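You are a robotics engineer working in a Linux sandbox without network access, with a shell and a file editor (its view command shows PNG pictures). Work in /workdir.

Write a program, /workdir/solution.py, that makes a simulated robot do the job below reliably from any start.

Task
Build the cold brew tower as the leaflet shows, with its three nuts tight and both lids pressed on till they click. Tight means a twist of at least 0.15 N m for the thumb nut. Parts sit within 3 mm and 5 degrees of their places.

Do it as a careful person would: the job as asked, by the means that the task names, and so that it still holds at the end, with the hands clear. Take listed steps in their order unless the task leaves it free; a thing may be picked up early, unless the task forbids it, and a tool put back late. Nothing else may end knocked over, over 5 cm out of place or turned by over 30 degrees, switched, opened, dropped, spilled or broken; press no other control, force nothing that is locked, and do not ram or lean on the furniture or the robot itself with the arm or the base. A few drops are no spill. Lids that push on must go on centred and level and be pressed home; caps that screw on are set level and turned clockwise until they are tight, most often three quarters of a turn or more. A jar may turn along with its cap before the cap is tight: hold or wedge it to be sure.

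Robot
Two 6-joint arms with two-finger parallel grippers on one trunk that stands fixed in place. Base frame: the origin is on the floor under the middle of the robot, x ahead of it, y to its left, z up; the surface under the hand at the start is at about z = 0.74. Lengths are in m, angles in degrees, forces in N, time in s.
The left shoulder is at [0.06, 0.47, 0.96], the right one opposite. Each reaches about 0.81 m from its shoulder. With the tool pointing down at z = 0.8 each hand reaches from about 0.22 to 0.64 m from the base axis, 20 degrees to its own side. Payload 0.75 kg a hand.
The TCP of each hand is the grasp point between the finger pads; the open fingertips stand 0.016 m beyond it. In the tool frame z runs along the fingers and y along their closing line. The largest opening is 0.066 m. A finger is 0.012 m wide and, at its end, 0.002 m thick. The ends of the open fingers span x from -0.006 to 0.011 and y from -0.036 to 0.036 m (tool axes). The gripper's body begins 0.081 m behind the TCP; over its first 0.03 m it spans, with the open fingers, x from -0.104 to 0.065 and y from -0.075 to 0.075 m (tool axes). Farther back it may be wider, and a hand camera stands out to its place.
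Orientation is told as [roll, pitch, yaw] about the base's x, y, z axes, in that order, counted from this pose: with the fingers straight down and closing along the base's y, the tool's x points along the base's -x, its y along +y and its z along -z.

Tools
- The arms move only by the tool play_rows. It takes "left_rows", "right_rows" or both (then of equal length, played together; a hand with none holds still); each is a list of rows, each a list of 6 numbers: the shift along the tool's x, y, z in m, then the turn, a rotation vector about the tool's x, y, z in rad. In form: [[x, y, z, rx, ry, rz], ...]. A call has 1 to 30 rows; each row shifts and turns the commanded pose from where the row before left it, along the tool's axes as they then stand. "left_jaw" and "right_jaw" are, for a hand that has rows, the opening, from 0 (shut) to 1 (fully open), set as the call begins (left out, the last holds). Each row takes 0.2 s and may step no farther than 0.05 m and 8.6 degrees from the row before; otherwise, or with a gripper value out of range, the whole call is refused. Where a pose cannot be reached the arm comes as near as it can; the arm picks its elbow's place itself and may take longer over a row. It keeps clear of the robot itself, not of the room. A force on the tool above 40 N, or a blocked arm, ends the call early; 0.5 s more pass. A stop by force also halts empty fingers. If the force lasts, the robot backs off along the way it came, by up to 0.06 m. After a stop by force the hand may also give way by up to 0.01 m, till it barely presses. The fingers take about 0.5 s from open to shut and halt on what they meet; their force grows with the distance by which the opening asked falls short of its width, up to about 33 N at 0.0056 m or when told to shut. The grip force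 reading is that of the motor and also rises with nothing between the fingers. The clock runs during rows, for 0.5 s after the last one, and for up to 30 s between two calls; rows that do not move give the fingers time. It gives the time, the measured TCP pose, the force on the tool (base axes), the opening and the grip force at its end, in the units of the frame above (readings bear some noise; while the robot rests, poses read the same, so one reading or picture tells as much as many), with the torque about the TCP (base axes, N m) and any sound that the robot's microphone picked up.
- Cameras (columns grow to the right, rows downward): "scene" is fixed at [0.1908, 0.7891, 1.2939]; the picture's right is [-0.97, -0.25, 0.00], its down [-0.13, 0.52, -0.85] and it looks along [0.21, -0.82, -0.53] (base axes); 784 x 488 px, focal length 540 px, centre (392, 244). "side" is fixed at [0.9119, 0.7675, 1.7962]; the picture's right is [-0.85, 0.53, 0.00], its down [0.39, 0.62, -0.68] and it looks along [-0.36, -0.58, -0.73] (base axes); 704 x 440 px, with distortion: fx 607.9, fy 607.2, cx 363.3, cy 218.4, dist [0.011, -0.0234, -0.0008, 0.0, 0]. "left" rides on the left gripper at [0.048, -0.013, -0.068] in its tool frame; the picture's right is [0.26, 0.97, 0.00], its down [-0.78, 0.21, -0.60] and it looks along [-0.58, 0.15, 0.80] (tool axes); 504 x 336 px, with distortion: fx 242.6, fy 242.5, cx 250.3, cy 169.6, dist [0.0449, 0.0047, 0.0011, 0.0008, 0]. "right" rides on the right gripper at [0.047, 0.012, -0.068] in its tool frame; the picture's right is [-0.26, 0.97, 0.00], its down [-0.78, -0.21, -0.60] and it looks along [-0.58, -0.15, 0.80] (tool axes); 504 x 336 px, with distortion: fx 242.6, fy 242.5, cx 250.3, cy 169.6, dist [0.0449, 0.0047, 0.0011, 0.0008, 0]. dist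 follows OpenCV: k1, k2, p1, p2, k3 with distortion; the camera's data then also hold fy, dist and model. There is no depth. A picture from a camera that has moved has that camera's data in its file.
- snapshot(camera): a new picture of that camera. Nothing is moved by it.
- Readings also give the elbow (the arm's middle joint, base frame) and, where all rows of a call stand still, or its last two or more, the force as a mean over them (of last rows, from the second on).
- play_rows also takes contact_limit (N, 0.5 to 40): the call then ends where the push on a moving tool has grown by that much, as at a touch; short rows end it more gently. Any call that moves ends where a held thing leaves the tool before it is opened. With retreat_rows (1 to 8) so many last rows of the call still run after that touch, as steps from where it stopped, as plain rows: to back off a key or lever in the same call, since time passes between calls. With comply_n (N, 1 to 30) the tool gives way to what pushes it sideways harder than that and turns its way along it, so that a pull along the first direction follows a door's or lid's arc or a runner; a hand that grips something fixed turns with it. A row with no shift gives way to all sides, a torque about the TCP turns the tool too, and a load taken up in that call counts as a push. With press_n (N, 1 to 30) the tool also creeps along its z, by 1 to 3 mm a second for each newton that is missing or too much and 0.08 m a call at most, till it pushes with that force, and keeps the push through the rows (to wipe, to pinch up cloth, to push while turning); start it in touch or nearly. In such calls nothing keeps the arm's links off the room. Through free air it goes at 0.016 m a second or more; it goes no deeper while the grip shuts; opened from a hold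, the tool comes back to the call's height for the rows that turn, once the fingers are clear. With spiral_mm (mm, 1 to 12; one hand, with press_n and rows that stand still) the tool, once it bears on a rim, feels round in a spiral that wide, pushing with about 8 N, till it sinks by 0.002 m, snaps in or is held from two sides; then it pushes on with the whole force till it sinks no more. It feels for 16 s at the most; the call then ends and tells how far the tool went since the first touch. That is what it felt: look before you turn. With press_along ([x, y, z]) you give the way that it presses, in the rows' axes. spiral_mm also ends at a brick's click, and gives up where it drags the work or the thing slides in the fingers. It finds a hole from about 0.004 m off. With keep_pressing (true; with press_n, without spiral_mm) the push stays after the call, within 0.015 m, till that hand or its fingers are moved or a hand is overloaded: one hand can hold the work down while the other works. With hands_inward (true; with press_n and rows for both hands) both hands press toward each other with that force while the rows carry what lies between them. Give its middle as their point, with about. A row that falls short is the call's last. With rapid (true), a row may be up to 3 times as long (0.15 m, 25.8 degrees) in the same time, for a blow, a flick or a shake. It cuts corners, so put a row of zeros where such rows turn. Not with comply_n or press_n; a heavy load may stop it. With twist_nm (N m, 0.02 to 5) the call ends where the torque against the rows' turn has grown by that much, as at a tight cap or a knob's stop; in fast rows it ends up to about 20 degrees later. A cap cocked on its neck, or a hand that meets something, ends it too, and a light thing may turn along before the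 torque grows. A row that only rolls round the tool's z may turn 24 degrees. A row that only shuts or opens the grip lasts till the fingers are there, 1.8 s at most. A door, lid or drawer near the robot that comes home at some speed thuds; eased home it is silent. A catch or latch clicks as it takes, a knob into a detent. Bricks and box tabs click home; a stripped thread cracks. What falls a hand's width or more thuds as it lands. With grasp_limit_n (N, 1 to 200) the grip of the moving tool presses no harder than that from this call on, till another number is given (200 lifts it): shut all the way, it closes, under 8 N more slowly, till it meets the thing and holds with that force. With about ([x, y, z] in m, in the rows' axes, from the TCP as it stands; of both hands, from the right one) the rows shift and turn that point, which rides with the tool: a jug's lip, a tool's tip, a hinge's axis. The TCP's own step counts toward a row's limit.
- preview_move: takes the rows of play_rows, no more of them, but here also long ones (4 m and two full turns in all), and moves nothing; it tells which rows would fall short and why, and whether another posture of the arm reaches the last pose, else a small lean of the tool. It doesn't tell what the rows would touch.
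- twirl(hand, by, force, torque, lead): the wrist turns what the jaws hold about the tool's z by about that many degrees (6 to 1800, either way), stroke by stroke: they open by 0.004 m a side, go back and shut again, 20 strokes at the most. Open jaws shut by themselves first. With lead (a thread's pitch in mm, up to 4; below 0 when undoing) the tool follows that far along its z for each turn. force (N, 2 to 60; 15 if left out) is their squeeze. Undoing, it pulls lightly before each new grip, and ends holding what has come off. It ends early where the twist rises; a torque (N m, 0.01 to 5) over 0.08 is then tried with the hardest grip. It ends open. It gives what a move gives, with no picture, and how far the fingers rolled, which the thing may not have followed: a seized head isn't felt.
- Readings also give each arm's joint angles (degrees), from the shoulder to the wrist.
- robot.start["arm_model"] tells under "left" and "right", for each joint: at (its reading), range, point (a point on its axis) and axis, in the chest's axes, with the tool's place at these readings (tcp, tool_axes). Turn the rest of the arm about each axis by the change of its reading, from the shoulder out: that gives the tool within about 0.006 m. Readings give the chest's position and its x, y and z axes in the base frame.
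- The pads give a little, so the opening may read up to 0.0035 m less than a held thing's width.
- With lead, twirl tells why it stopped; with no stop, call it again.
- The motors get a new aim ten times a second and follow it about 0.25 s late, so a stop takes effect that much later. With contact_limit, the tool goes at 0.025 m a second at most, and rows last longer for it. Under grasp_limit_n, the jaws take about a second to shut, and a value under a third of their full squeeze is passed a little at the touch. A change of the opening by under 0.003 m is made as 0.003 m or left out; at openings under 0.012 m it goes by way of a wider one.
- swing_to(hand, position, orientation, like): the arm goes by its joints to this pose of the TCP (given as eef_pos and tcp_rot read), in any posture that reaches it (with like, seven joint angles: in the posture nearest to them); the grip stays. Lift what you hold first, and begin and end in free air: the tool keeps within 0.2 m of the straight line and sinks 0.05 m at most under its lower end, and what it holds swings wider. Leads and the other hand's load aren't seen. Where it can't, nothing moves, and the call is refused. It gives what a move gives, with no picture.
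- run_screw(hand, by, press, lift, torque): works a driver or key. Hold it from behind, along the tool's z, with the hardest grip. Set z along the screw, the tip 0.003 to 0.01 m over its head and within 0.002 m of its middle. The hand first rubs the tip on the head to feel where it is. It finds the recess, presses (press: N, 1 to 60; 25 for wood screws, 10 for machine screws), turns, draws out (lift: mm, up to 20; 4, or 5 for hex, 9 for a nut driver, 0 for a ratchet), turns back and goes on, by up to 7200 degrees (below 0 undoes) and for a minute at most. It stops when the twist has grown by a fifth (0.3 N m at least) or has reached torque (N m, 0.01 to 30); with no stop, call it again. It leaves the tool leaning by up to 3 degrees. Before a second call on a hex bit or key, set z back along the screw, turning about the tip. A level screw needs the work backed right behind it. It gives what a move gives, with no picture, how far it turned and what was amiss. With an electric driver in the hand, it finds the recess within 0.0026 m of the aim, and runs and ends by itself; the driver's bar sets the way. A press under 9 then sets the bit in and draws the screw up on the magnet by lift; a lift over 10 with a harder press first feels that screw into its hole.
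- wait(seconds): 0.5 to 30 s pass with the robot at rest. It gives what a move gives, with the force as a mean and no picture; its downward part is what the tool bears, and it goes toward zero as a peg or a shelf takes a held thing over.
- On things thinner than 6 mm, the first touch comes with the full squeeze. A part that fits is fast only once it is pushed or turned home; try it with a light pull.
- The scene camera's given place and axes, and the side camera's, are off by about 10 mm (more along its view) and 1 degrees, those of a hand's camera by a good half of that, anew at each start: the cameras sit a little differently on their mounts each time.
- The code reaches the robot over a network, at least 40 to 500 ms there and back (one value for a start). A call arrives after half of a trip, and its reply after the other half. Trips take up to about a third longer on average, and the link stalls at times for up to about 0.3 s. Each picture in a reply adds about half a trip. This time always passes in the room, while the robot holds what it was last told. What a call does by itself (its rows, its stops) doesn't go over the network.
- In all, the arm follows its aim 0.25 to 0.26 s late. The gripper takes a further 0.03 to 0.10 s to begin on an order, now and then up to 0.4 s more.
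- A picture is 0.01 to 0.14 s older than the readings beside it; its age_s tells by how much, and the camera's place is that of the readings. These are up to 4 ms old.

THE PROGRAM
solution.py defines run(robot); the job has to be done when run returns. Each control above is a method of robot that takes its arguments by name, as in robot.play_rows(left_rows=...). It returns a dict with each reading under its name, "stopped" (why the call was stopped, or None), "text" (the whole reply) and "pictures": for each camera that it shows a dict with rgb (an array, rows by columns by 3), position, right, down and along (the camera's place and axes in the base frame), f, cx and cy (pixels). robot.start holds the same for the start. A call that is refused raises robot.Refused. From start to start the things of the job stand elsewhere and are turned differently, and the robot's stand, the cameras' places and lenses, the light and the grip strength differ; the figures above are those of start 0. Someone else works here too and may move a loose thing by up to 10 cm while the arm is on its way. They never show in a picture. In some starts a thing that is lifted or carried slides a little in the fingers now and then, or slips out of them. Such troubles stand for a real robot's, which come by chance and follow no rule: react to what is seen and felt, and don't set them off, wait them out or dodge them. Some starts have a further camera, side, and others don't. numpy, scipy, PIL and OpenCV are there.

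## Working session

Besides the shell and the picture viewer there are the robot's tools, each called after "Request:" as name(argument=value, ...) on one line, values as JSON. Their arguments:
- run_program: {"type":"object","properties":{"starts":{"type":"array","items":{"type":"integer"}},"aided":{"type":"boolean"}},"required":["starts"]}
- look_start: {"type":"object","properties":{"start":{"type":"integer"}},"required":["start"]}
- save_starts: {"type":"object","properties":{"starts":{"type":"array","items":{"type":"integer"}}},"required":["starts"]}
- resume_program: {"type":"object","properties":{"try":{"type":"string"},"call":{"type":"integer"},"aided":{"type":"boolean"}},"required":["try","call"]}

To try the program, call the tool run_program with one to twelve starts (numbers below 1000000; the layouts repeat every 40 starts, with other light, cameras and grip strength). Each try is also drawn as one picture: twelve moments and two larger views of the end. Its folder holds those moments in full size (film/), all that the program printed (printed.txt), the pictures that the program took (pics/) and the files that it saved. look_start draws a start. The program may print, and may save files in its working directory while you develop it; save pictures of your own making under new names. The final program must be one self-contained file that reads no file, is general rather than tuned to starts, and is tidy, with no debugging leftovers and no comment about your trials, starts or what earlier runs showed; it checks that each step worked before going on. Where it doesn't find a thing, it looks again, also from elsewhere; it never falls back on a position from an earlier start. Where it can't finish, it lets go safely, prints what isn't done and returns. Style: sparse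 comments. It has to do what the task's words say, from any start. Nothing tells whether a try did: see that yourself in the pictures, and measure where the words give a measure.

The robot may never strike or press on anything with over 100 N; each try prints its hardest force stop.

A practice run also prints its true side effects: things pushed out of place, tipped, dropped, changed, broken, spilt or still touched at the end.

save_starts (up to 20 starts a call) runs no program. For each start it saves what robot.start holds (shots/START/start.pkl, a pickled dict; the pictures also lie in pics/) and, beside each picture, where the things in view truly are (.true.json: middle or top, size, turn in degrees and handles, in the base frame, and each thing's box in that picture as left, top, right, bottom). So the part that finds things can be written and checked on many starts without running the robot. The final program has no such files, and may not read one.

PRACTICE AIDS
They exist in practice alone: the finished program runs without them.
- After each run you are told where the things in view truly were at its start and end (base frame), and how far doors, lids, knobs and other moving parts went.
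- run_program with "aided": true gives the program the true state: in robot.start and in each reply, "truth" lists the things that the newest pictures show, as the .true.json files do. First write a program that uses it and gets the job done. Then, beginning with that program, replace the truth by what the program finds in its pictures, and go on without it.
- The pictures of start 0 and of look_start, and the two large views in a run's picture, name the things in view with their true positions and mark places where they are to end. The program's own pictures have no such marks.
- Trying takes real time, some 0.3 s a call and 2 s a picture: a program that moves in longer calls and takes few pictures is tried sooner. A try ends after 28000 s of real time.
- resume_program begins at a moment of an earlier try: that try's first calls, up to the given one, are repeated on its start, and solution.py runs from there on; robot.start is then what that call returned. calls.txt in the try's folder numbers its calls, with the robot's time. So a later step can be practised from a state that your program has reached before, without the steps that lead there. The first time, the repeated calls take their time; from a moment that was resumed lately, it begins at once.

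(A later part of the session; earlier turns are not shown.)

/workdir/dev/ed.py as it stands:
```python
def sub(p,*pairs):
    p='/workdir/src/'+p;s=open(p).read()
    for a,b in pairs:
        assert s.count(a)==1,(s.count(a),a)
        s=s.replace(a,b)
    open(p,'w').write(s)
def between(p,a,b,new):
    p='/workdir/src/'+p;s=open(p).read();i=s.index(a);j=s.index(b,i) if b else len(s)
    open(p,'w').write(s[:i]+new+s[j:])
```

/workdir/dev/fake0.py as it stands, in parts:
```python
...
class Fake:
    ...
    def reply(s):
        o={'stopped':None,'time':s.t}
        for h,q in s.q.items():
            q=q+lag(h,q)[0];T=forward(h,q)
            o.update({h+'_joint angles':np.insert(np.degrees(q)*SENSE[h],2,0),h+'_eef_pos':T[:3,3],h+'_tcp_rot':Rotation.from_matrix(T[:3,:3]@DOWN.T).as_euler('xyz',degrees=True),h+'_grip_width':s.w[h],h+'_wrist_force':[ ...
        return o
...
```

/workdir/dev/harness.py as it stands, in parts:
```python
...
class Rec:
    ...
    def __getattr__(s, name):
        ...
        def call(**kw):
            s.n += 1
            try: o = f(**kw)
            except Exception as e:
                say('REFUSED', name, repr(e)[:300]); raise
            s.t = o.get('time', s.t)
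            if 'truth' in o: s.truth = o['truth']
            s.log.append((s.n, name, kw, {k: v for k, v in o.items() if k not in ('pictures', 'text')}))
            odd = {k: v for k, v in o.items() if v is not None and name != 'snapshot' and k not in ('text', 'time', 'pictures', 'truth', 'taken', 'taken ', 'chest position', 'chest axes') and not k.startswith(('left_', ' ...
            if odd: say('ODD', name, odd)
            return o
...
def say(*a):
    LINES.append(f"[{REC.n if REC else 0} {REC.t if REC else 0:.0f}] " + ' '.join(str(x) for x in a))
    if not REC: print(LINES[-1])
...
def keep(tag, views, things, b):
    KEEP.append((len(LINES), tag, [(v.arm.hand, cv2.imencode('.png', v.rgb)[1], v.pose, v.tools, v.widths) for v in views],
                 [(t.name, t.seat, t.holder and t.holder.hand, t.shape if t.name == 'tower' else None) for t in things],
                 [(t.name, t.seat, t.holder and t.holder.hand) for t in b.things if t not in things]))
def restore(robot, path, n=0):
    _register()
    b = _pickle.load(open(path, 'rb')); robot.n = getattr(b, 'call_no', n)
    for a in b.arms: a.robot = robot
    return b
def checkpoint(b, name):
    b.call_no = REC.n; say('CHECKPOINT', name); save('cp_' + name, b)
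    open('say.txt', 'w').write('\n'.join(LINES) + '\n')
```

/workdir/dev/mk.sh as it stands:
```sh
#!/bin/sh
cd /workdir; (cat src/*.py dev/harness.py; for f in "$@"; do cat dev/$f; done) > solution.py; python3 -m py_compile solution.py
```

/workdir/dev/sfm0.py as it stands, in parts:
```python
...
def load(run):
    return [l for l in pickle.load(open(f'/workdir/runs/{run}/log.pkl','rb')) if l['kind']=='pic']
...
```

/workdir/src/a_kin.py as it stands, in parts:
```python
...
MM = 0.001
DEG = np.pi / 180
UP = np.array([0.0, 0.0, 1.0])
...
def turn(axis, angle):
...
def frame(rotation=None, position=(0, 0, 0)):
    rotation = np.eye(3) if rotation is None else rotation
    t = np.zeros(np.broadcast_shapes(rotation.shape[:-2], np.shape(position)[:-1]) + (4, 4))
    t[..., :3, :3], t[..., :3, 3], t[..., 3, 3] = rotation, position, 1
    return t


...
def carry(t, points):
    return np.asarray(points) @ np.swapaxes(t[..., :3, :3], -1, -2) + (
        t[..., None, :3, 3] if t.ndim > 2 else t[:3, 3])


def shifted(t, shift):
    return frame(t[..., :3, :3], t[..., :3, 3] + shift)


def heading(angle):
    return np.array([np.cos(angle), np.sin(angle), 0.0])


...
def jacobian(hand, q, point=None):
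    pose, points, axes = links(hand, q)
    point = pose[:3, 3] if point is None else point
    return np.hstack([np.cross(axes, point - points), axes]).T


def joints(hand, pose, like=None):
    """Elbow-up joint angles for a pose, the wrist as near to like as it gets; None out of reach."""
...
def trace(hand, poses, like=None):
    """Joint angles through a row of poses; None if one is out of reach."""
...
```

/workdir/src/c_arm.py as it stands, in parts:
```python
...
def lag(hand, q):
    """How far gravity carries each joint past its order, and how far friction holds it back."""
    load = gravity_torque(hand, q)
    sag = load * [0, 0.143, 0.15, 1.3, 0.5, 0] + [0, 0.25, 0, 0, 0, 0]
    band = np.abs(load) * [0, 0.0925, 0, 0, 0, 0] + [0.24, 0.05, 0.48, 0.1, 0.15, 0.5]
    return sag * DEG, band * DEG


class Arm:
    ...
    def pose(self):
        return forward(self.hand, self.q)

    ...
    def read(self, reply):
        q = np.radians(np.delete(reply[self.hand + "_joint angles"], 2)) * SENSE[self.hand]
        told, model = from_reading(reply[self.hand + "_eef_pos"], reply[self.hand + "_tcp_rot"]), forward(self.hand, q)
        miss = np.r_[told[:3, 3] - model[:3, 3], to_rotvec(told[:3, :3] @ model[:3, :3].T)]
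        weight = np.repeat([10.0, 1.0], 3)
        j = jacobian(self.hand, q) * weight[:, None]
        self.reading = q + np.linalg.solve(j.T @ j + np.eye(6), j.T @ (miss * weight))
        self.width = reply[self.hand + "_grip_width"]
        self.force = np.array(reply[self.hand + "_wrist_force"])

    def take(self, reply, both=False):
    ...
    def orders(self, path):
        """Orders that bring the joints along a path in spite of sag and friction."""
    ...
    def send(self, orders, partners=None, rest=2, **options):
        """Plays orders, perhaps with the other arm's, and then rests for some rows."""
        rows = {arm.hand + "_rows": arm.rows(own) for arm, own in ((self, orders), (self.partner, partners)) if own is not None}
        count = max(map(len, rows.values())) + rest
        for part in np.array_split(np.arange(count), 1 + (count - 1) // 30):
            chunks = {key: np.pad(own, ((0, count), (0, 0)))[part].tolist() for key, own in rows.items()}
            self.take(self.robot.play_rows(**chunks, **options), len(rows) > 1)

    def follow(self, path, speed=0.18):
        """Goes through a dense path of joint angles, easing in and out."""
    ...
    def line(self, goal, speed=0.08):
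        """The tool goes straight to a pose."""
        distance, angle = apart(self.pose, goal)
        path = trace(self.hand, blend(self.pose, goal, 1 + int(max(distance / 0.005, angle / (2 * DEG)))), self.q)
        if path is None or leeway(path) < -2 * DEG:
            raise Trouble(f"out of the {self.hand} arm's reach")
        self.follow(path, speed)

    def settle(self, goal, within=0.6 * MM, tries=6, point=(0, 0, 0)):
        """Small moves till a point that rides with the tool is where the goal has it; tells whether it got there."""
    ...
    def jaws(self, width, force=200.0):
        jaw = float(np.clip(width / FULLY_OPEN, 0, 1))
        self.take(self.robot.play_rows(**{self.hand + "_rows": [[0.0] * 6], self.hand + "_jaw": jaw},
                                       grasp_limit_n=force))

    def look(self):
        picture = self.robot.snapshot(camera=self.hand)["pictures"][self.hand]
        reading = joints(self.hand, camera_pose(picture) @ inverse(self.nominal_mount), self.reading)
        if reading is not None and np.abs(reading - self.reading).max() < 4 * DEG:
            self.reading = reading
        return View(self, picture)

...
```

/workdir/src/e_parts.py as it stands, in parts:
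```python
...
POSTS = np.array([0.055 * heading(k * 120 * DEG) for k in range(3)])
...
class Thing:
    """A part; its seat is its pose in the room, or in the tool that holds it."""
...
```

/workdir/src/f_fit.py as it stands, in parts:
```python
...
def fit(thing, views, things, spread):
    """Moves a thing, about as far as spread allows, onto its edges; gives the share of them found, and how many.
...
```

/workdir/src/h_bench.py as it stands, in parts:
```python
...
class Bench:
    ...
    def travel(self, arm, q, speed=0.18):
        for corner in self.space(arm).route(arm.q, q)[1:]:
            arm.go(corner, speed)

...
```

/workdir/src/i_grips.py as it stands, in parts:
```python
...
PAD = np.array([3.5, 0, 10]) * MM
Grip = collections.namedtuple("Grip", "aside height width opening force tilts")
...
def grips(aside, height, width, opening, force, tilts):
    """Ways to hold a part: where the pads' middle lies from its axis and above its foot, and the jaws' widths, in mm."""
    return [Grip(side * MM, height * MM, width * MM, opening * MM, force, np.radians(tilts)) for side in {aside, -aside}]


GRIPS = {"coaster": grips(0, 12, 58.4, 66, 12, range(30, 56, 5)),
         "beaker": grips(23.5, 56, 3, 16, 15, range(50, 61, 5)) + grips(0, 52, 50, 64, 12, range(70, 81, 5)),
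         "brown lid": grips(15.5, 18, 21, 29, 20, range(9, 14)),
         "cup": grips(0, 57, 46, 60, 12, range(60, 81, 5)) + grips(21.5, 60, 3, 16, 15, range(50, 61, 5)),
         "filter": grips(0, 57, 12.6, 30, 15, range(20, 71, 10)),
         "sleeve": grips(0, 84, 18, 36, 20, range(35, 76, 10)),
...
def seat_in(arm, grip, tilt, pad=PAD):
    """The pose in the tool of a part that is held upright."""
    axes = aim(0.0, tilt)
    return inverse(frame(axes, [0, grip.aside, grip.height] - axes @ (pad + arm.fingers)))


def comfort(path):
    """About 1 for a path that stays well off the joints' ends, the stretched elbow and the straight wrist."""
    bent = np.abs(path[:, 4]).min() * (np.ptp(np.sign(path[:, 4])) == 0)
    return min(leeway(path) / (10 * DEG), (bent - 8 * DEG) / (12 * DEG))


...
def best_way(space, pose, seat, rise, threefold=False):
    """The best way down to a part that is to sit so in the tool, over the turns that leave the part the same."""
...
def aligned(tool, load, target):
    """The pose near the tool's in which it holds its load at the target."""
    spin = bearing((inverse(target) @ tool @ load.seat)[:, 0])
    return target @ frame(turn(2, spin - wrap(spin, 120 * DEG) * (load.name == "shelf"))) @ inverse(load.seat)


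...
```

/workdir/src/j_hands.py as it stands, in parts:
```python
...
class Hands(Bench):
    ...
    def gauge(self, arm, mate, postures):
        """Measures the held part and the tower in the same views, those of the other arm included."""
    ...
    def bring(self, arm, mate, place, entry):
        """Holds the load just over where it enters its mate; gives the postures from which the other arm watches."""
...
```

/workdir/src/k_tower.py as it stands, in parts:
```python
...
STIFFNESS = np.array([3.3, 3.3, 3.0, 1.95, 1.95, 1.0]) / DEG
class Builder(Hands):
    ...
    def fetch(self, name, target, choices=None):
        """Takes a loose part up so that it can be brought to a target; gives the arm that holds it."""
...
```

View /workdir/runs/018_start7/film.png

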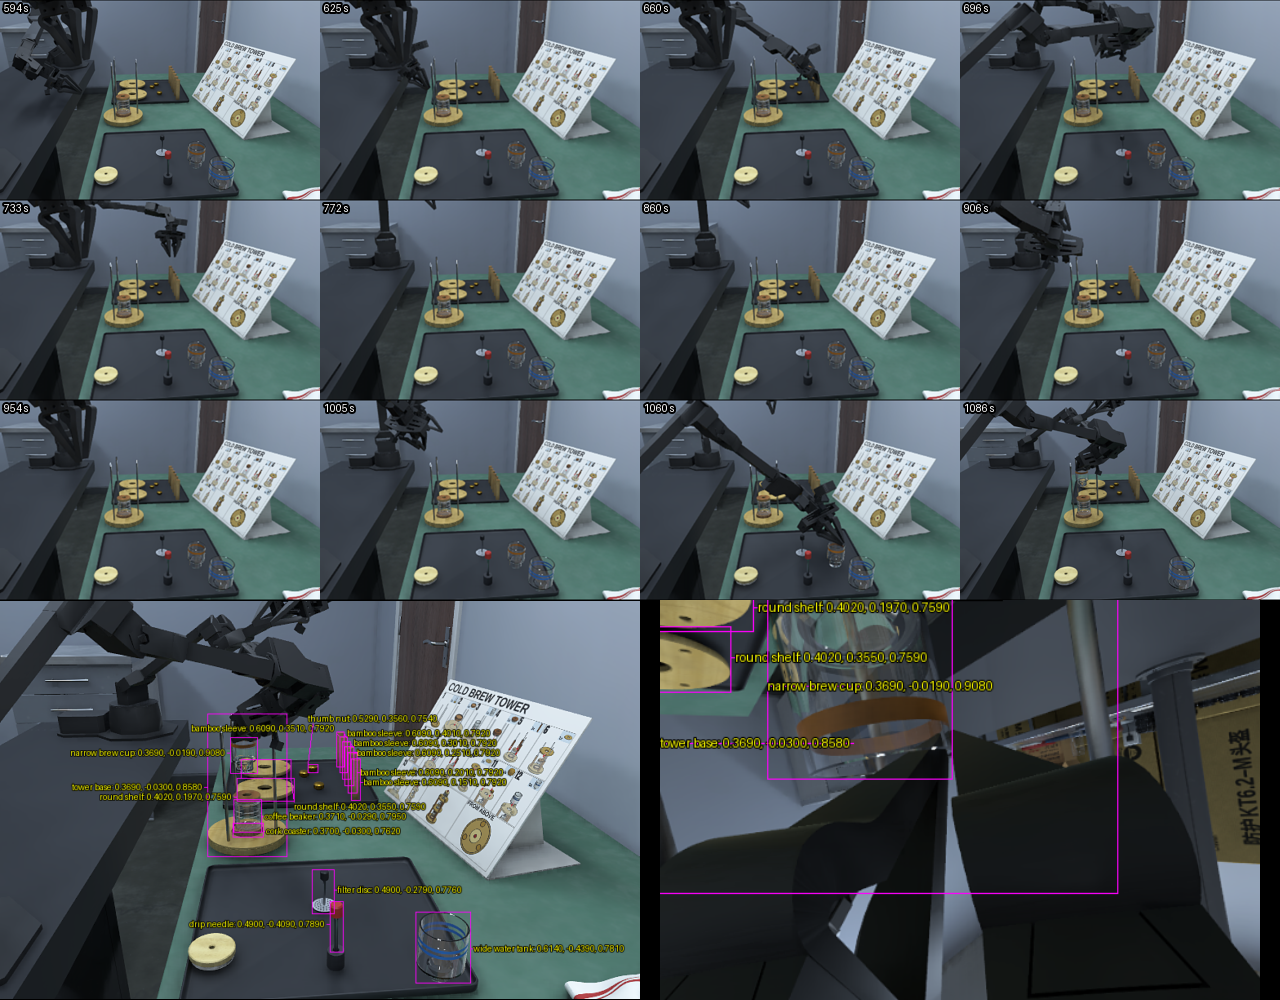

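```bash
cd /workdir/runs; paste 014_start7/calls.txt 016_start7/calls.txt 017_start7/calls.txt 018_start7/calls.txt | awk 'NR==50||NR==94||NR==95||NR==150||NR==200||NR==250||(NR>=284&&NR<=322)'; ls 018_start7
```

```text
50 90.3 s play_rows	50 90.3 s play_rows	50 90.3 s play_rows	50 90.3 s play_rows
94 168.8 s snapshot	94 168.8 s snapshot	94 168.8 s snapshot	94 168.8 s snapshot
	95 173.3 s play_rows	95 173.3 s play_rows	95 173.3 s play_rows
	150 292.9 s play_rows	150 292.9 s play_rows	150 292.9 s play_rows
	200 394.5 s play_rows	200 394.5 s play_rows	200 394.5 s play_rows
	250 511.0 s snapshot	250 510.6 s snapshot	250 510.6 s snapshot
	284 589.2 s swing_to	284 588.2 s swing_to	284 588.2 s swing_to
	285 592.5 s play_rows	285 591.6 s play_rows	285 591.6 s play_rows
	286 594.7 s play_rows	286 593.7 s play_rows	286 593.7 s play_rows
	287 594.9 s snapshot	287 594.0 s snapshot	287 594.0 s snapshot
	288 597.0 s play_rows	288 595.8 s play_rows	288 595.8 s play_rows
	289 601.8 s play_rows	289 600.5 s play_rows	289 600.5 s play_rows
	290 605.1 s play_rows	290 603.9 s play_rows	290 603.9 s play_rows
	291 606.2 s play_rows	291 605.0 s play_rows	291 605.0 s play_rows
	292 607.4 s play_rows	292 606.1 s play_rows	292 606.1 s play_rows
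	293 608.5 s play_rows	293 607.5 s play_rows	293 607.5 s play_rows
	294 609.9 s play_rows	294 608.8 s play_rows	294 608.8 s play_rows
	295 611.2 s play_rows	295 610.1 s play_rows	295 610.1 s play_rows
	296 612.5 s play_rows	296 611.5 s play_rows	296 611.5 s play_rows
	297 613.9 s play_rows	297 613.0 s play_rows	297 613.0 s play_rows
	298 615.2 s play_rows	298 614.5 s play_rows	298 614.5 s play_rows
	299 616.5 s play_rows	299 617.7 s play_rows	299 617.7 s play_rows
	300 617.9 s play_rows	300 622.5 s play_rows	300 622.5 s play_rows
	301 619.2 s play_rows	301 625.2 s play_rows	301 625.2 s play_rows
	302 620.5 s play_rows	302 625.4 s snapshot	302 625.4 s snapshot
	303 621.6 s play_rows	303 628.5 s play_rows	303 628.5 s play_rows
		304 630.6 s play_rows	304 630.6 s play_rows
		305 635.0 s play_rows	305 635.0 s play_rows
		306 637.5 s play_rows	306 637.5 s play_rows
		307 637.7 s snapshot	307 637.7 s snapshot
		308 641.5 s play_rows	308 641.5 s play_rows
		309 641.7 s snapshot	309 641.7 s snapshot
		310 646.4 s play_rows	310 646.4 s play_rows
		311 648.2 s play_rows	311 648.2 s play_rows
		312 648.4 s snapshot	312 648.4 s snapshot
		313 650.4 s play_rows	313 650.4 s play_rows
		314 652.8 s play_rows	314 652.8 s play_rows
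		315 654.7 s play_rows	315 654.7 s play_rows
		316 654.9 s snapshot	316 654.9 s snapshot
		317 656.3 s play_rows	317 656.3 s play_rows
		318 658.0 s play_rows	318 658.0 s play_rows
		319 660.3 s play_rows	319 660.3 s play_rows
		320 663.0 s play_rows	320 662.4 s play_rows
		321 663.2 s snapshot	321 662.6 s snapshot
		322 668.5 s play_rows	322 667.8 s play_rows
calls.pkl
calls.txt
film
film.png
keep.pkl
pics
printed.txt
say.txt
solution.py
```

```bash
cd /workdir/dev; python3 - <<'E'
from ed import *
sub('c_arm.py',('''        self.force = np.array(reply[self.hand + "_wrist_force"])
''','''        self.force, self.torque = (np.array(reply[f"{self.hand}_wrist_{kind}"]) for kind in ("force", "torque"))
'''))
s=open('harness.py').read()
s=s.replace("'chest axes')","'chest axes', 'stops so far', 'truth')")
open('harness.py','w').write(s)
E
cat > y2.py <<'E'
def steady(b, arm):
    base = b.built[0]; tip = np.array([-2, 0, 16]) * MM
    space = b.space(arm, [base], width=0.012, other=False); space2 = b.space(arm, width=0.012, other=False)
    ways = []
    for gap, tilt in itertools.product((60, 180, 300), (45, 55, 65)):
        top = base.pose @ frame(None, 0.06 * heading(gap * DEG) + 0.03 * UP)
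        ways.append(best_way(space2, top, seat_in(arm, Grip(0, 0, 0, 0, 0, 0), tilt * DEG, tip), 0.01))
    way = max(ways, key=lambda w: w.mark); say('steady', [round(w.mark, 2) for w in ways])
    arm.jaws(0.012); b.travel(arm, way.path[0]); pose = shifted(way.tool, -0.01 * UP); arm.line(pose, 0.03)
    q = joints(arm.hand, pose, arm.q)
    lead = jacobian(arm.hand, q, carry(pose, tip))[:3].T @ (-10 * UP) / STIFFNESS
    arm.send(np.array([q - arm.offset - lag(arm.hand, q)[0] + lead])); say('held', (arm.pose - pose)[:3, 3] * 1000, arm.force)
@harnessed
def run(robot):
    b = restore(robot, '/workdir/runs/016_start7/cp_stand.pkl', 126); base = b.built[0]
    place = POSTS[1] + .226 * UP
    b.plan0 = b.plan
    GRIPS['nut'] = grips(0, 11, 25, 42, 15, [0.01, 10])
    arm = b.fetch('nut', base.pose @ frame(None, place)); nut = arm.load
    postures = b.bring(arm, base, place, .009)
    b.gauge(arm, base, postures)
    goal = aligned(arm.pose, nut, base.pose @ frame(None, place)); foot = nut.seat[:3, 3]
    rel = lambda: (carry(arm.pose, foot) - carry(goal, foot)) * 1000
    arm.settle(shifted(goal, .013 * UP), .5 * MM, 6, foot); say('settled', rel())
    for h in (10, 8, 6, 4, 2):
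        arm.line(shifted(goal, h * MM * UP), .02); say('down', h, rel(), arm.force, arm.heard)
    b.gauge(arm, base, postures); say('now', (nut.place - carry(base.pose, place)) * 1000)
    checkpoint(b, 'on')
    steady(b, arm.partner)
    axis = carry(base.pose, place); q0 = arm.q; T0 = shifted(goal, (nut.place[2] - axis[2]) * UP)
    at = lambda a, dz: frame(None, axis + dz * UP) @ frame(turn(2, a * DEG)) @ frame(None, -axis) @ T0
    ok = [a for a in range(-180, 181, 10) if (p := trace(arm.hand, [at(x, 0) for x in np.linspace(0, a, 19)], q0)) is not None and comfort(p) > .2]
    lo, hi = max(min(ok), -90), min(max(ok), 90); say('range', min(ok), max(ok), np.degrees(q0))
    a = 0; total = 0; dz = -2 * MM
    for stroke in range(9):
        while a > lo:
            n = max(a - 30, lo); total += a - n; path = trace(arm.hand, [at(x, dz) for x in np.linspace(a, n, 5)[1:]], arm.q); a = n
            o = arm.orders(path); arm.send(o, rest=3)
            say('turn', total, rel(), 'tz', round(arm.torque @ arm.pose[:3, 2], 3), 'q5', round(np.degrees(o[-1][5] - arm.reading[5]), 2), arm.force, arm.heard, round(arm.width * 1000, 1))
            if abs(arm.torque @ arm.pose[:3, 2]) > .9: break
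        dz = arm.pose[2, 3] - T0[2, 3] - 1.5 * MM
        arm.jaws(.036)
        arm.follow(trace(arm.hand, [at(x, dz + 1.5 * MM) for x in np.linspace(a, hi, 30)[1:]], arm.q)); a = hi
        v = arm.look(); t = Thing('nut', frame(None, nut.place)); r = fit(t, [v], [], np.array([2 * MM, 2 * MM, 3 * MM, 0, 0, 0])); keep('nut', [v], [t], b)
        say('nut at', (t.place - axis) * 1000, r)
        arm.settle(at(a, dz + 1.5 * MM), .8 * MM, 2, PAD)
        arm.jaws(0, 15); say('regrip', arm.width * 1000, rel(), 'tz', round(arm.torque @ arm.pose[:3, 2], 3))
    arm.jaws(.042)
E
./mk.sh seq.py y2.py
```

```text
(no output)
```

Request:
resume_program(try="016_start7", call=126)

```text
start 7: the program ran to its end; ended at 279 s after 19 calls; force stops 0; side effects: none; picture: runs/019_start7/film.png
truly, at the start (base frame, m): tower base middle [0.497, -0.025, 0.858], turned -125.0 degrees; bamboo sleeve middle [0.609, 0.401, 0.792], turned 90.0 degrees; bamboo sleeve middle [0.609, 0.351, 0.792], turned 90.0 degrees; bamboo sleeve middle [0.609, 0.301, 0.792], turned 90.0 degrees; bamboo sleeve middle [0.609, 0.251, 0.792], turned 90.0 degrees; bamboo sleeve middle [0.609, 0.201, 0.792], turned 90.0 degrees; bamboo sleeve middle [0.609, 0.151, 0.792], turned 90.0 degrees; round shelf middle [0.402, 0.355, 0.759], turned -90.0 degrees; round shelf middle [0.402, 0.197, 0.759], turned -90.0 degrees; cork coaster middle [0.411, -0.394, 0.751], turned -3.0 degrees; coffee beaker middle [0.721, -0.377, 0.77], turned 87.0 degrees; narrow brew cup middle [0.576, -0.347, 0.777], turned -151.0 degrees; filter disc middle [0.49, -0.279, 0.776], turned -154.0 degrees; wide water tank middle [0.614, -0.439, 0.781], turned -92.0 degrees; drip needle middle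 [0.49, -0.409, 0.789], turned 90.0 degrees; thumb nut middle [0.529, 0.356, 0.754], turned 90.0 degrees
truly, at the end (base frame, m): tower base middle [0.367, -0.02, 0.858], turned -92.0 degrees; bamboo sleeve middle [0.609, 0.401, 0.792], turned 90.0 degrees; bamboo sleeve middle [0.609, 0.351, 0.792], turned 90.0 degrees; bamboo sleeve middle [0.609, 0.301, 0.792], turned 90.0 degrees; bamboo sleeve middle [0.609, 0.251, 0.792], turned 90.0 degrees; bamboo sleeve middle [0.609, 0.201, 0.792], turned 90.0 degrees; bamboo sleeve middle [0.609, 0.151, 0.792], turned 90.0 degrees; round shelf middle [0.402, 0.355, 0.759], turned -90.0 degrees; round shelf middle [0.401, 0.197, 0.759], turned -90.0 degrees; cork coaster middle [0.411, -0.394, 0.751], turned -3.0 degrees; coffee beaker middle [0.721, -0.377, 0.77], turned 87.0 degrees; narrow brew cup middle [0.576, -0.347, 0.777], turned -151.0 degrees; filter disc middle [0.49, -0.279, 0.776], turned -154.0 degrees; wide water tank middle [0.614, -0.439, 0.781], turned -92.0 degrees; drip needle middle [0.49, -0.409, 0.789], turned 90.0 degrees; thumb nut middle [0.529, 0.356, 0.754], turned 90.0 degrees
y_rows(**chunks, **options), len(rows) > 1)
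    ~~~~~~~~~^^^^^^^^^^^^^^^^^^^^^^^^^^^^^^^^^^^^^^^^^^^^^^^^^^^^^^^^^^
  File "solution.py", line 400, in take
    raise Halted(str(amiss))
sol.Halted: stopped in row 4 (left hand): the held thing left the tool; the commanded pose is now the measured one

[145 279] real 30 cpu 2
```

```bash
cd /workdir; grep -v '^  ' runs/019_start7/say.txt | cut -c1-150 | head -100
```

```text
[132 254] inspect nut 1.22 [-0.38 -0.68  0.06] [527.21 221.27 744.12]
[132 254] plan nut [np.float64(1.29), 0.0] (0.0, 0, array([-28.,  50.,  68.,   0.,  62.,  -4.]))
[137 266] last look 0.96 88 1.06 [-0.2   0.13  0.23]
[142 274] grip 23.8 [-1.31  0.69 -0.78]
[144 277] in hand 1 0.83 60 pad [-1.48  0.74  0.56] foot [-1.23  0.68  0.56] [-0.26 -1.64  0.02] 23.8
[144 277] bring 1.29 [[-58.0, 39.0, 41.0, 0.0, 102.0, 10.0], [-58.0, 38.0, 47.0, 0.0, 97.0, 10.0]]
[145 279] ODD play_rows {'stopped': 'stopped in row 4 (left hand): the held thing left the tool; the commanded pose is now the measured one', 'stopped
[145 279] Traceback (most recent call last):
sol.Halted: stopped in row 4 (left hand): the held thing left the tool; the commanded pose is now the measured one

[145 279] real 30 cpu 2
```

```bash
cd /workdir; grep ODD runs/019_start7/say.txt; python3 - <<'E'
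import pickle,numpy as np
np.set_printoptions(precision=4,suppress=True,linewidth=200)
L=pickle.load(open('runs/019_start7/calls.pkl','rb'))
for n,name,kw,o in L[-5:]:
    print(n,name,{k:(len(v) if isinstance(v,list) else v) for k,v in kw.items()},{k:v for k,v in o.items() if k.startswith('left') or 'hear' in k})
print(np.array(L[-1][2]['left_rows'])[:8])
E
ls runs/019_start7/film
```

```text
[145 279] ODD play_rows {'stopped': 'stopped in row 4 (left hand): the held thing left the tool; the commanded pose is now the measured one', 'stopped in row 4 (left hand)': 'the held thing left the tool; the commanded pose is now the measured one'}
141 play_rows {'left_rows': 5} {'left_eef_pos': [0.5349, 0.2167, 0.765], 'left_tcp_rot': [-1.4, -1.7, -21.2], 'left_wrist_force': [-1.0, -0.3, 1.5], 'left_mean force': [-0.01, -0.31, 2.02], 'left_wrist_torque': [-0.01, 0.02, 0.02], 'left_grip_width': 0.0415, 'left_grip_force': 0.0, 'left_joint angles': [27.6, 49.9, 0.0, 68.5, 1.4, 59.8, 5.7], 'left_elbow': [0.2971, 0.3459, 1.1079], "left joints allow a turn about the tool's z of": [180.0, -170.0]}
142 play_rows {'left_rows': 1, 'left_jaw': 0.0, 'grasp_limit_n': 15} {'left_eef_pos': [0.534, 0.2169, 0.7646], 'left_tcp_rot': [-1.4, -1.5, -21.2], 'left_wrist_force': [-3.7, 3.1, 3.2], 'left_mean force': [-0.92, 0.45, 2.24], 'left_wrist_torque': [-0.1, -0.08, -0.03], 'left_grip_width': 0.0238, 'left_grip_force': 13.1, 'left_joint angles': [27.6, 50.0, 0.0, 68.5, 1.4, 59.8, 5.7], 'left_elbow': [0.2968, 0.346, 1.1071], "left joints allow a turn about the tool's z of": [180.0, -170.0]}
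143 play_rows {'left_rows': 10} {'left_eef_pos': [0.5326, 0.2165, 0.8334], 'left_tcp_rot': [-1.7, -1.4, -21.3], 'left_wrist_force': [0.8, 0.8, -3.1], 'left_mean force': [0.09, 0.12, -3.54], 'left_wrist_torque': [-0.01, -0.05, -0.03], 'left_grip_width': 0.0238, 'left_grip_force': 13.6, 'left_joint angles': [27.6, 43.5, 0.0, 66.8, 1.6, 68.2, 5.7], 'left_elbow': [0.281, 0.3541, 1.137], "left joints allow a turn about the tool's z of": [180.0, -170.0]}
144 snapshot {'camera': 'left'} {}
145 play_rows {'left_rows': 14} {'left_eef_pos': [0.4974, 0.1505, 0.8892], 'left_tcp_rot': [-1.5, -0.8, -33.6], 'left_wrist_force': [-0.1, -0.3, -2.3], 'left_wrist_torque': [0.0, -0.06, 0.07], 'left_grip_width': 0.0043, 'left_grip_force': 0.1, 'left_joint angles': [35.6, 41.6, 0.0, 59.1, 1.5, 78.4, 1.7], 'left_elbow': [0.2581, 0.3281, 1.1451], "left joints allow a turn about the tool's z of": [170.0, -170.0]}
[[ 0.0013 -0.012  -0.0049  0.0047  0.006   0.0397]
 [-0.0001 -0.0199 -0.0137  0.0029  0.003   0.0522]
 [ 0.0005 -0.0287 -0.0207 -0.0001  0.004   0.079 ]
 [ 0.001  -0.0293 -0.021   0.0039  0.0041  0.0773]
 [ 0.0016 -0.0288 -0.0211  0.0029  0.0041  0.0773]
 [ 0.0021 -0.0289 -0.0211  0.0036  0.0041  0.077 ]
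 [ 0.0027 -0.0286 -0.0211  0.0026  0.0041  0.0769]
 [ 0.0033 -0.0286 -0.021   0.0033  0.0041  0.0771]]
00_169s.png
01_178s.png
02_190s.png
03_190s.png
04_203s.png
05_214s.png
06_226s.png
07_239s.png
08_254s.png
09_254s.png
10_268s.png
11_279s.png
```

View /workdir/runs/019_start7/film.png

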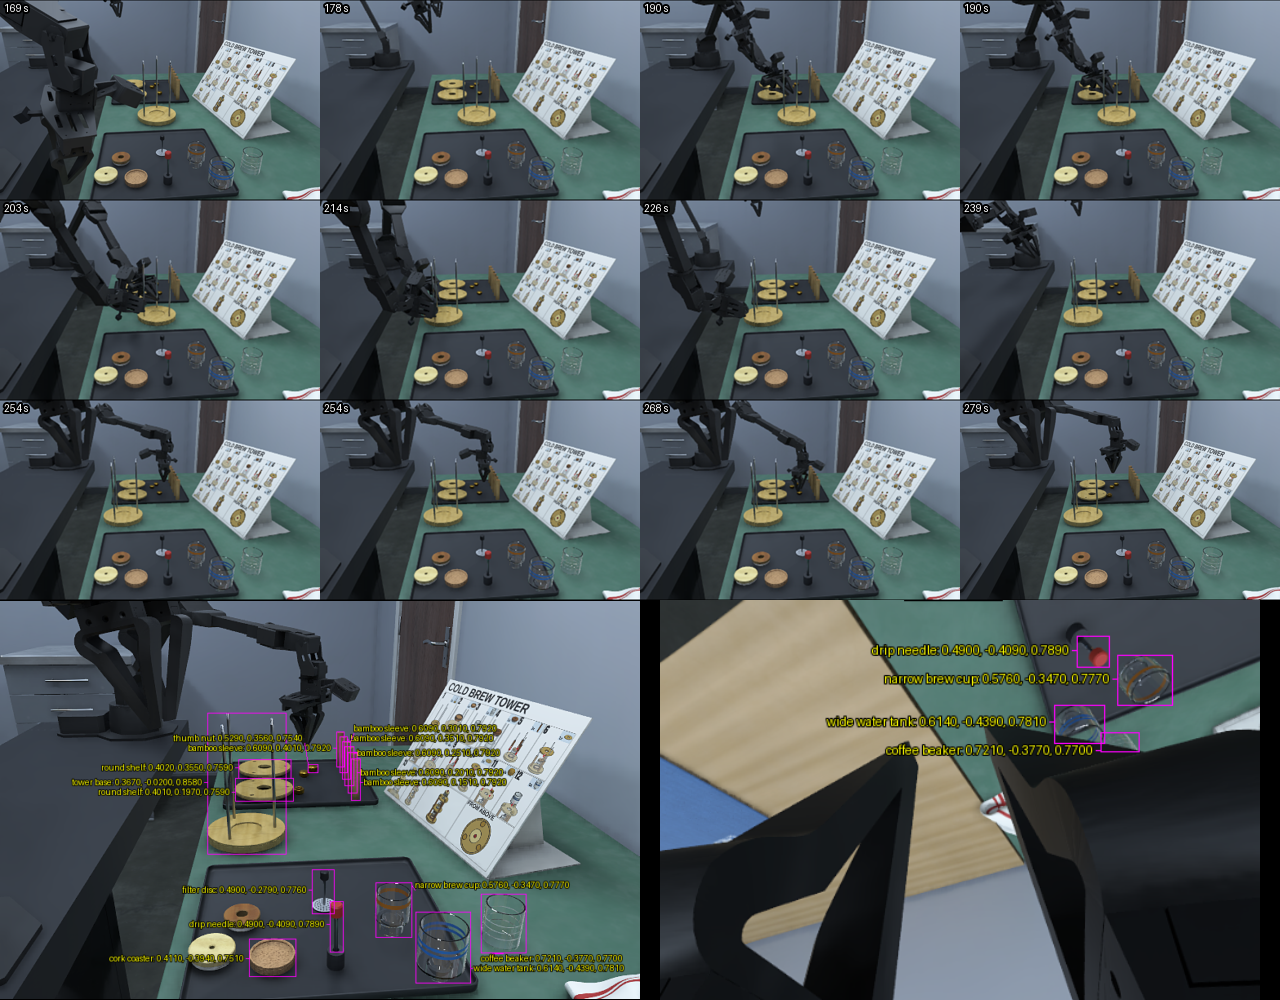

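```bash
cd /workdir/dev; sed -i "s#b = restore(robot, '/workdir/runs/016_start7/cp_stand.pkl', 126); base = b.built\[0\]#b = restore(robot, '/workdir/dev/b1.pkl', 96); base = b.built[0]; do(b, 'stand')#" y2.py; ./mk.sh seq.py y2.py
```

```text
(no output)
```

Request:
resume_program(try="014_start1", call=96)

```text
start 1: the program ran to its end; ended at 591 s after 178 calls; force stops 0; side effects: tower base is still touched; picture: runs/020_start1/film.png
truly, at the start (base frame, m): tower base middle [0.388, 0.057, 0.858], turned -83.0 degrees; bamboo sleeve middle [0.557, 0.472, 0.792], turned 90.0 degrees; bamboo sleeve middle [0.558, 0.422, 0.792], turned 90.0 degrees; bamboo sleeve middle [0.558, 0.372, 0.792], turned 90.0 degrees; bamboo sleeve middle [0.559, 0.322, 0.792], turned 90.0 degrees; bamboo sleeve middle [0.559, 0.272, 0.792], turned 90.0 degrees; bamboo sleeve middle [0.559, 0.222, 0.792], turned 90.0 degrees; round shelf middle [0.351, 0.424, 0.759], turned -90.0 degrees; round shelf middle [0.352, 0.266, 0.759], turned -90.0 degrees; cork coaster middle [0.31, -0.137, 0.751], turned -1.0 degrees; coffee beaker middle [0.556, -0.144, 0.775], turned -45.0 degrees; narrow brew cup middle [0.568, -0.297, 0.777], turned -98.0 degrees; filter disc middle [0.656, -0.367, 0.771], turned 79.0 degrees; wide water tank middle [0.458, -0.446, 0.776], turned -79.0 degrees; drip needle middle [0.45, -0.363, 0.789], turned 90.0 degrees; thumb nut middle [0.478, 0.426, 0.754], turned 90.0 degrees
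truly, at the end (base frame, m): tower base middle [0.337, -0.011, 0.858], turned -92.0 degrees; bamboo sleeve middle [0.557, 0.472, 0.792], turned 90.0 degrees; bamboo sleeve middle [0.558, 0.422, 0.792], turned 90.0 degrees; bamboo sleeve middle [0.558, 0.372, 0.792], turned 90.0 degrees; bamboo sleeve middle [0.559, 0.322, 0.792], turned 90.0 degrees; bamboo sleeve middle [0.559, 0.272, 0.792], turned 90.0 degrees; bamboo sleeve middle [0.559, 0.222, 0.792], turned 90.0 degrees; round shelf middle [0.351, 0.424, 0.759], turned -90.0 degrees; round shelf middle [0.352, 0.266, 0.759], turned -90.0 degrees; cork coaster middle [0.31, -0.137, 0.751], turned -1.0 degrees; coffee beaker middle [0.556, -0.144, 0.775], turned -45.0 degrees; narrow brew cup middle [0.568, -0.297, 0.777], turned -98.0 degrees; filter disc middle [0.656, -0.367, 0.771], turned 79.0 degrees; wide water tank middle [0.458, -0.446, 0.776], turned -79.0 degrees; drip needle middle [0.45, -0.363, 0.789], turned 90.0 degrees; thumb nut middle [0.478, 0.426, 0.754], turned 90.0 degrees
[274 591] real 493 cpu 11
```

```bash
cd /workdir; grep -v '^  ' runs/020_start1/say.txt | cut -c1-150 | head -120
```

```text
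[96 182] ===== stand
[102 199] inspect base 1.2 [-0.51  0.04  2.34] [385.44  59.38 738.66]
[102 199] stand [385.44  59.38 738.66] 6.877973988130904 to [335.   -10.   736.33]
[102 199] slide ['left', 'right']
[110 217] rod 5.7
[117 232] rod 5.7
[132 270] inspect base 1.24 [ 0.4  -0.48  0.22] [335.4  -10.48 738.88]
[132 270] stand [335.4  -10.48 738.88] -1.9078159941144583 to [335.4  -10.48 738.88]
[132 270] CHECKPOINT stand
[137 287] inspect nut 1.19 [-0.97  0.03  1.49] [472.03 223.92 741.55]
[137 287] plan nut [np.float64(1.29), 0.0] (0.0, 0, array([-31.,  42.,  85.,   0.,  53.,  -7.]))
[142 300] last look 0.93 78 1.12 [-0.37 -0.4   0.11]
[147 308] grip 24.1 [-1.36  0.77 -0.29]
[149 311] in hand 1 0.91 69 pad [-0.41 -0.08 -0.07] foot [-0.3  -0.13 -0.06] [ 0.   -0.57  0.  ] 24.1
[149 311] bring 1.29 [[-60.0, 31.0, 55.0, -0.0, 95.0, -3.0], [-60.0, 31.0, 59.0, -0.0, 91.0, -3.0]]
[160 338] in hand 1 0.72 78 pad [-0.12  0.03  0.11] foot [-0.24  0.09  0.11] [-0.03  0.63 -0.  ] 24.1
[160 338] tower 0.83 354 [0.23 1.57 0.05] [ 0.16 -0.2  -0.18]
[162 342] settled [ 0.43  0.01 12.58]
[163 343] down 10 [-0.53 -0.42 10.08] [ 4.4 -8.   2.1] 
[164 345] down 8 [-0.4  -0.09  7.48] [ 4.6 -9.2  1.1] 
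[165 346] down 6 [ 0.26 -0.28  7.38] [ 4.1 -8.1  1.9] 
[166 348] down 4 [1.02 0.85 4.01] [ 1.  -3.7  7.2] 
[167 349] down 2 [1.02 0.81 3.99] [-1.2  2.9  4.4] 
[173 361] in hand 1 0.84 92 pad [-0.83  0.44 -0.19] foot [-0.94  0.49 -0.18] [-0.    0.51 -0.01] 23.7
[173 361] tower 0.85 353 [-0.59 -0.23 -0.08] [-0.05  0.1  -0.07]
[173 361] now [-0.64  1.01  3.67]
[173 361] CHECKPOINT on
[173 361] steady [np.float64(-0.13), np.float64(0.1), np.float64(-0.01), np.float64(0.19), np.float64(0.05), np.float64(-0.15), np.float64(0.29), np.f
[178 378] held [2.53 3.08 6.08] [ 1.8  0.4 14. ]
[178 378] range -160 150 [-59.99  29.9   60.02   0.26  90.21  -3.32]
[179 380] turn 30 [1.31 0.52 3.66] tz -0.09 q5 0.19 [ 4.4 -8.   1.8]  23.7
[180 382] turn 60 [1.64 0.16 3.73] tz -0.06 q5 0.37 [ 5.6 -8.2  1.8]  23.7
[181 385] turn 90 [ 1.21 -0.25  3.46] tz -0.08 q5 0.16 [ 6.  -8.7  1.7]  23.7
[184 392] nut at [-0.43  0.62  3.76] (np.float64(0.9320388349514563), np.int64(96))
[187 397] regrip 23.7 [-1.13 -0.51  3.58] tz 0.07
[188 399] turn 120 [-1.31  0.73  3.51] tz -0.089 q5 0.34 [-4.9  8.4  0.9]  23.7
[189 401] turn 150 [-0.29  1.42  3.51] tz -0.07 q5 0.25 [-1.   3.3  2.9]  23.7
[190 404] turn 180 [0.44 2.13 3.4 ] tz -0.05 q5 0.11 [ 4.5 -5.8  2.8]  23.7
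[191 406] turn 210 [1.28 1.97 3.28] tz -0.04 q5 0.24 [ 3.2 -3.2 -1.3]  23.7
[192 408] turn 240 [1.97 1.46 3.07] tz -0.101 q5 0.22 [ 4.3 -6.3 -0.6]  23.7
[193 410] turn 270 [2.41 0.6  2.97] tz -0.09 q5 0.45 [ 7.4 -8.   2.6]  23.7
[196 418] nut at [-0.21  0.68  3.19] (np.float64(0.912621359223301), np.int64(94))
[199 422] regrip 23.7 [-0.78 -0.01  3.18] tz -0.06
[200 425] turn 300 [-0.55  0.63  3.15] tz -0.07 q5 0.55 [-2.8  6.3  0. ]  23.7
[201 427] turn 330 [-0.08  1.11  3.16] tz -0.07 q5 0.16 [-5.2  8.1 -0.3]  23.7
[202 429] turn 360 [0.7  1.47 3.17] tz -0.09 q5 0.2 [ 3.8 -4.8  2. ]  23.7
[203 431] turn 390 [1.05 1.44 3.05] tz -0.09 q5 0.17 [ 4.  -4.3 -1.2]  23.7
[204 434] turn 420 [1.89 0.98 2.69] tz -0.03 q5 0.44 [ 4.4 -4.4 -0.2]  23.7
[205 436] turn 450 [2.27 0.27 2.84] tz -0.09 q5 0.36 [ 5.6 -7.8 -0.8]  23.7
[208 444] nut at [-0.27  0.57  2.87] (np.float64(0.9320388349514563), np.int64(96))
[211 448] regrip 23.7 [ 0.15  0.46 -0.74] tz -0.08
[212 451] turn 480 [ 0.28  0.68 -0.79] tz -0.071 q5 0.28 [-3.3  8.  -0.8]  23.7
[213 453] turn 510 [ 0.53  0.91 -0.76] tz -0.07 q5 0.35 [-2.6  5.1 -0.2]  23.7
[214 455] turn 540 [ 1.12  0.78 -0.88] tz -0.051 q5 0.32 [ 4.4 -6.   0.3]  23.7
[215 457] turn 570 [ 1.22  0.46 -0.7 ] tz -0.09 q5 0.16 [ 5.4 -6.5 -1.1]  23.7
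[216 459] turn 600 [ 1.16  0.21 -0.99] tz -0.1 q5 0.27 [ 5.1 -9.4 -0.1]  23.7
[217 462] turn 630 [ 1.17 -0.32 -1.1 ] tz -0.07 q5 0.49 [ 6.  -8.1  0.1]  23.7
[220 469] nut at [-0.38  0.57  2.13] (np.float64(0.8932038834951457), np.int64(92))
[221 471] regrip 23.7 [-0.15  0.47 -0.55] tz 0.09
[222 474] turn 660 [ 0.06  0.72 -0.74] tz -0.059 q5 0.39 [-3.7  7.5  0.9]  23.7
[223 476] turn 690 [ 0.35  0.8  -0.62] tz -0.06 q5 0.23 [-4.1  9.   0.9]  23.7
[224 478] turn 720 [ 0.93  0.86 -0.83] tz -0.08 q5 0.48 [ 5.3 -7.   1. ]  23.7
[225 480] turn 750 [ 1.26  0.58 -0.85] tz -0.06 q5 0.26 [ 3.8 -5.6  0.4]  23.7
[226 483] turn 780 [ 1.65  0.39 -0.74] tz -0.059 q5 0.43 [ 5.2 -7.9  2.2]  23.7
[227 485] turn 810 [ 1.44 -0.13 -1.03] tz -0.07 q5 0.39 [ 4.9 -8.1  1.7]  23.7
[230 492] nut at [-0.38  0.67  1.59] (np.float64(0.912621359223301), np.int64(94))
[232 496] regrip 23.7 [-0.12  0.13 -0.53] tz -0.07
[233 498] turn 840 [-0.28  0.77 -0.8 ] tz -0.11 q5 0.26 [-3.8  8.1 -0.6]  23.7
[234 500] turn 870 [ 0.09  0.98 -0.78] tz -0.06 q5 0.22 [-4.1  8.5  0.1]  23.7
[235 502] turn 900 [ 0.73  1.26 -0.69] tz -0.089 q5 0.26 [ 4.4 -6.   2.6]  23.7
[236 505] turn 930 [ 1.28  0.96 -0.65] tz -0.089 q5 0.5 [ 4.3 -5.3  1.7]  23.7
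[237 507] turn 960 [ 1.65  0.62 -0.95] tz -0.06 q5 0.33 [ 3.  -4.2 -0.1]  23.7
[238 509] turn 990 [ 1.9  -0.19 -0.95] tz -0.02 q5 0.55 [ 5.  -7.6  2.1]  23.7
[241 517] nut at [-0.36  0.6   1.07] (np.float64(0.883495145631068), np.int64(91))
[242 519] regrip 23.7 [-0.45  0.    0.13] tz -0.04
[243 521] turn 1020 [-0.16  0.68 -0.14] tz -0.049 q5 0.51 [-4.1  7.2 -0.8]  23.7
[244 523] turn 1050 [ 0.08  0.86 -0.39] tz -0.03 q5 0.42 [-4.3  8.3 -0.2]  23.7
[245 526] turn 1080 [ 0.76  1.   -0.75] tz -0.08 q5 0.1 [ 4.  -5.8  0. ]  23.7
[246 528] turn 1110 [ 1.28  0.88 -0.63] tz -0.101 q5 0.33 [ 3.3 -3.7  0. ]  23.7
[247 530] turn 1140 [ 1.5   0.42 -0.66] tz -0.07 q5 0.34 [ 1.8 -2.2 -1. ]  23.7
[248 532] turn 1170 [ 1.69  0.02 -0.84] tz -0.069 q5 0.35 [ 5.8 -7.1  2.1]  23.7
[251 540] nut at [-0.44  0.63  0.79] (np.float64(0.9019607843137255), np.int64(92))
[252 542] regrip 23.7 [-0.59 -0.03 -0.74] tz 0.071
[253 544] turn 1200 [-0.49  0.5  -0.84] tz -0.069 q5 0.32 [-5.2  8.7 -0.8]  23.7
[254 546] turn 1230 [-0.24  0.93 -1.02] tz -0.079 q5 0.31 [-4.2  8.8 -0.4]  23.7
[255 549] turn 1260 [ 0.79  0.99 -0.62] tz -0.07 q5 0.51 [ 3.6 -4.2  1.9]  23.7
[256 551] turn 1290 [ 1.3   1.2  -1.03] tz -0.05 q5 0.39 [ 5.4 -7.6  2.4]  23.7
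[257 553] turn 1320 [ 1.76  0.83 -1.14] tz -0.06 q5 0.25 [ 4.1 -5.8 -0.2]  23.7
[258 556] turn 1350 [ 1.9   0.04 -1.25] tz -0.07 q5 0.34 [ 4.9 -6.7  0.4]  23.7
[261 563] nut at [-0.07  0.65  0.2 ] (np.float64(0.9313725490196079), np.int64(95))
[263 566] regrip 23.7 [-0.08  0.32 -1.22] tz 0.04
[264 569] turn 1380 [ 0.03  0.69 -1.34] tz -0.09 q5 0.49 [-3.2  7.9  0.7]  23.7
[265 571] turn 1410 [ 0.46  0.79 -1.52] tz -0.05 q5 0.16 [-4.6  8.3  0.1]  23.7
[266 573] turn 1440 [ 0.84  0.94 -1.62] tz -0.1 q5 0.28 [ 3.8 -4.9 -1. ]  23.7
[267 575] turn 1470 [ 1.19  0.6  -1.43] tz -0.05 q5 0.47 [ 4.3 -4.3 -2. ]  23.7
[268 578] turn 1500 [ 1.39  0.22 -1.66] tz -0.11 q5 0.33 [ 4.1 -6.4  0.1]  23.7
[269 580] turn 1530 [ 1.46 -0.18 -1.76] tz -0.03 q5 0.42 [ 6.2 -8.2  0.9]  23.7
[272 588] nut at [-0.41  0.34 -0.32] (np.float64(0.9313725490196079), np.int64(95))
[273 590] regrip 23.7 [-0.67  0.04 -0.95] tz 0.089
[274 591] real 493 cpu 11
```

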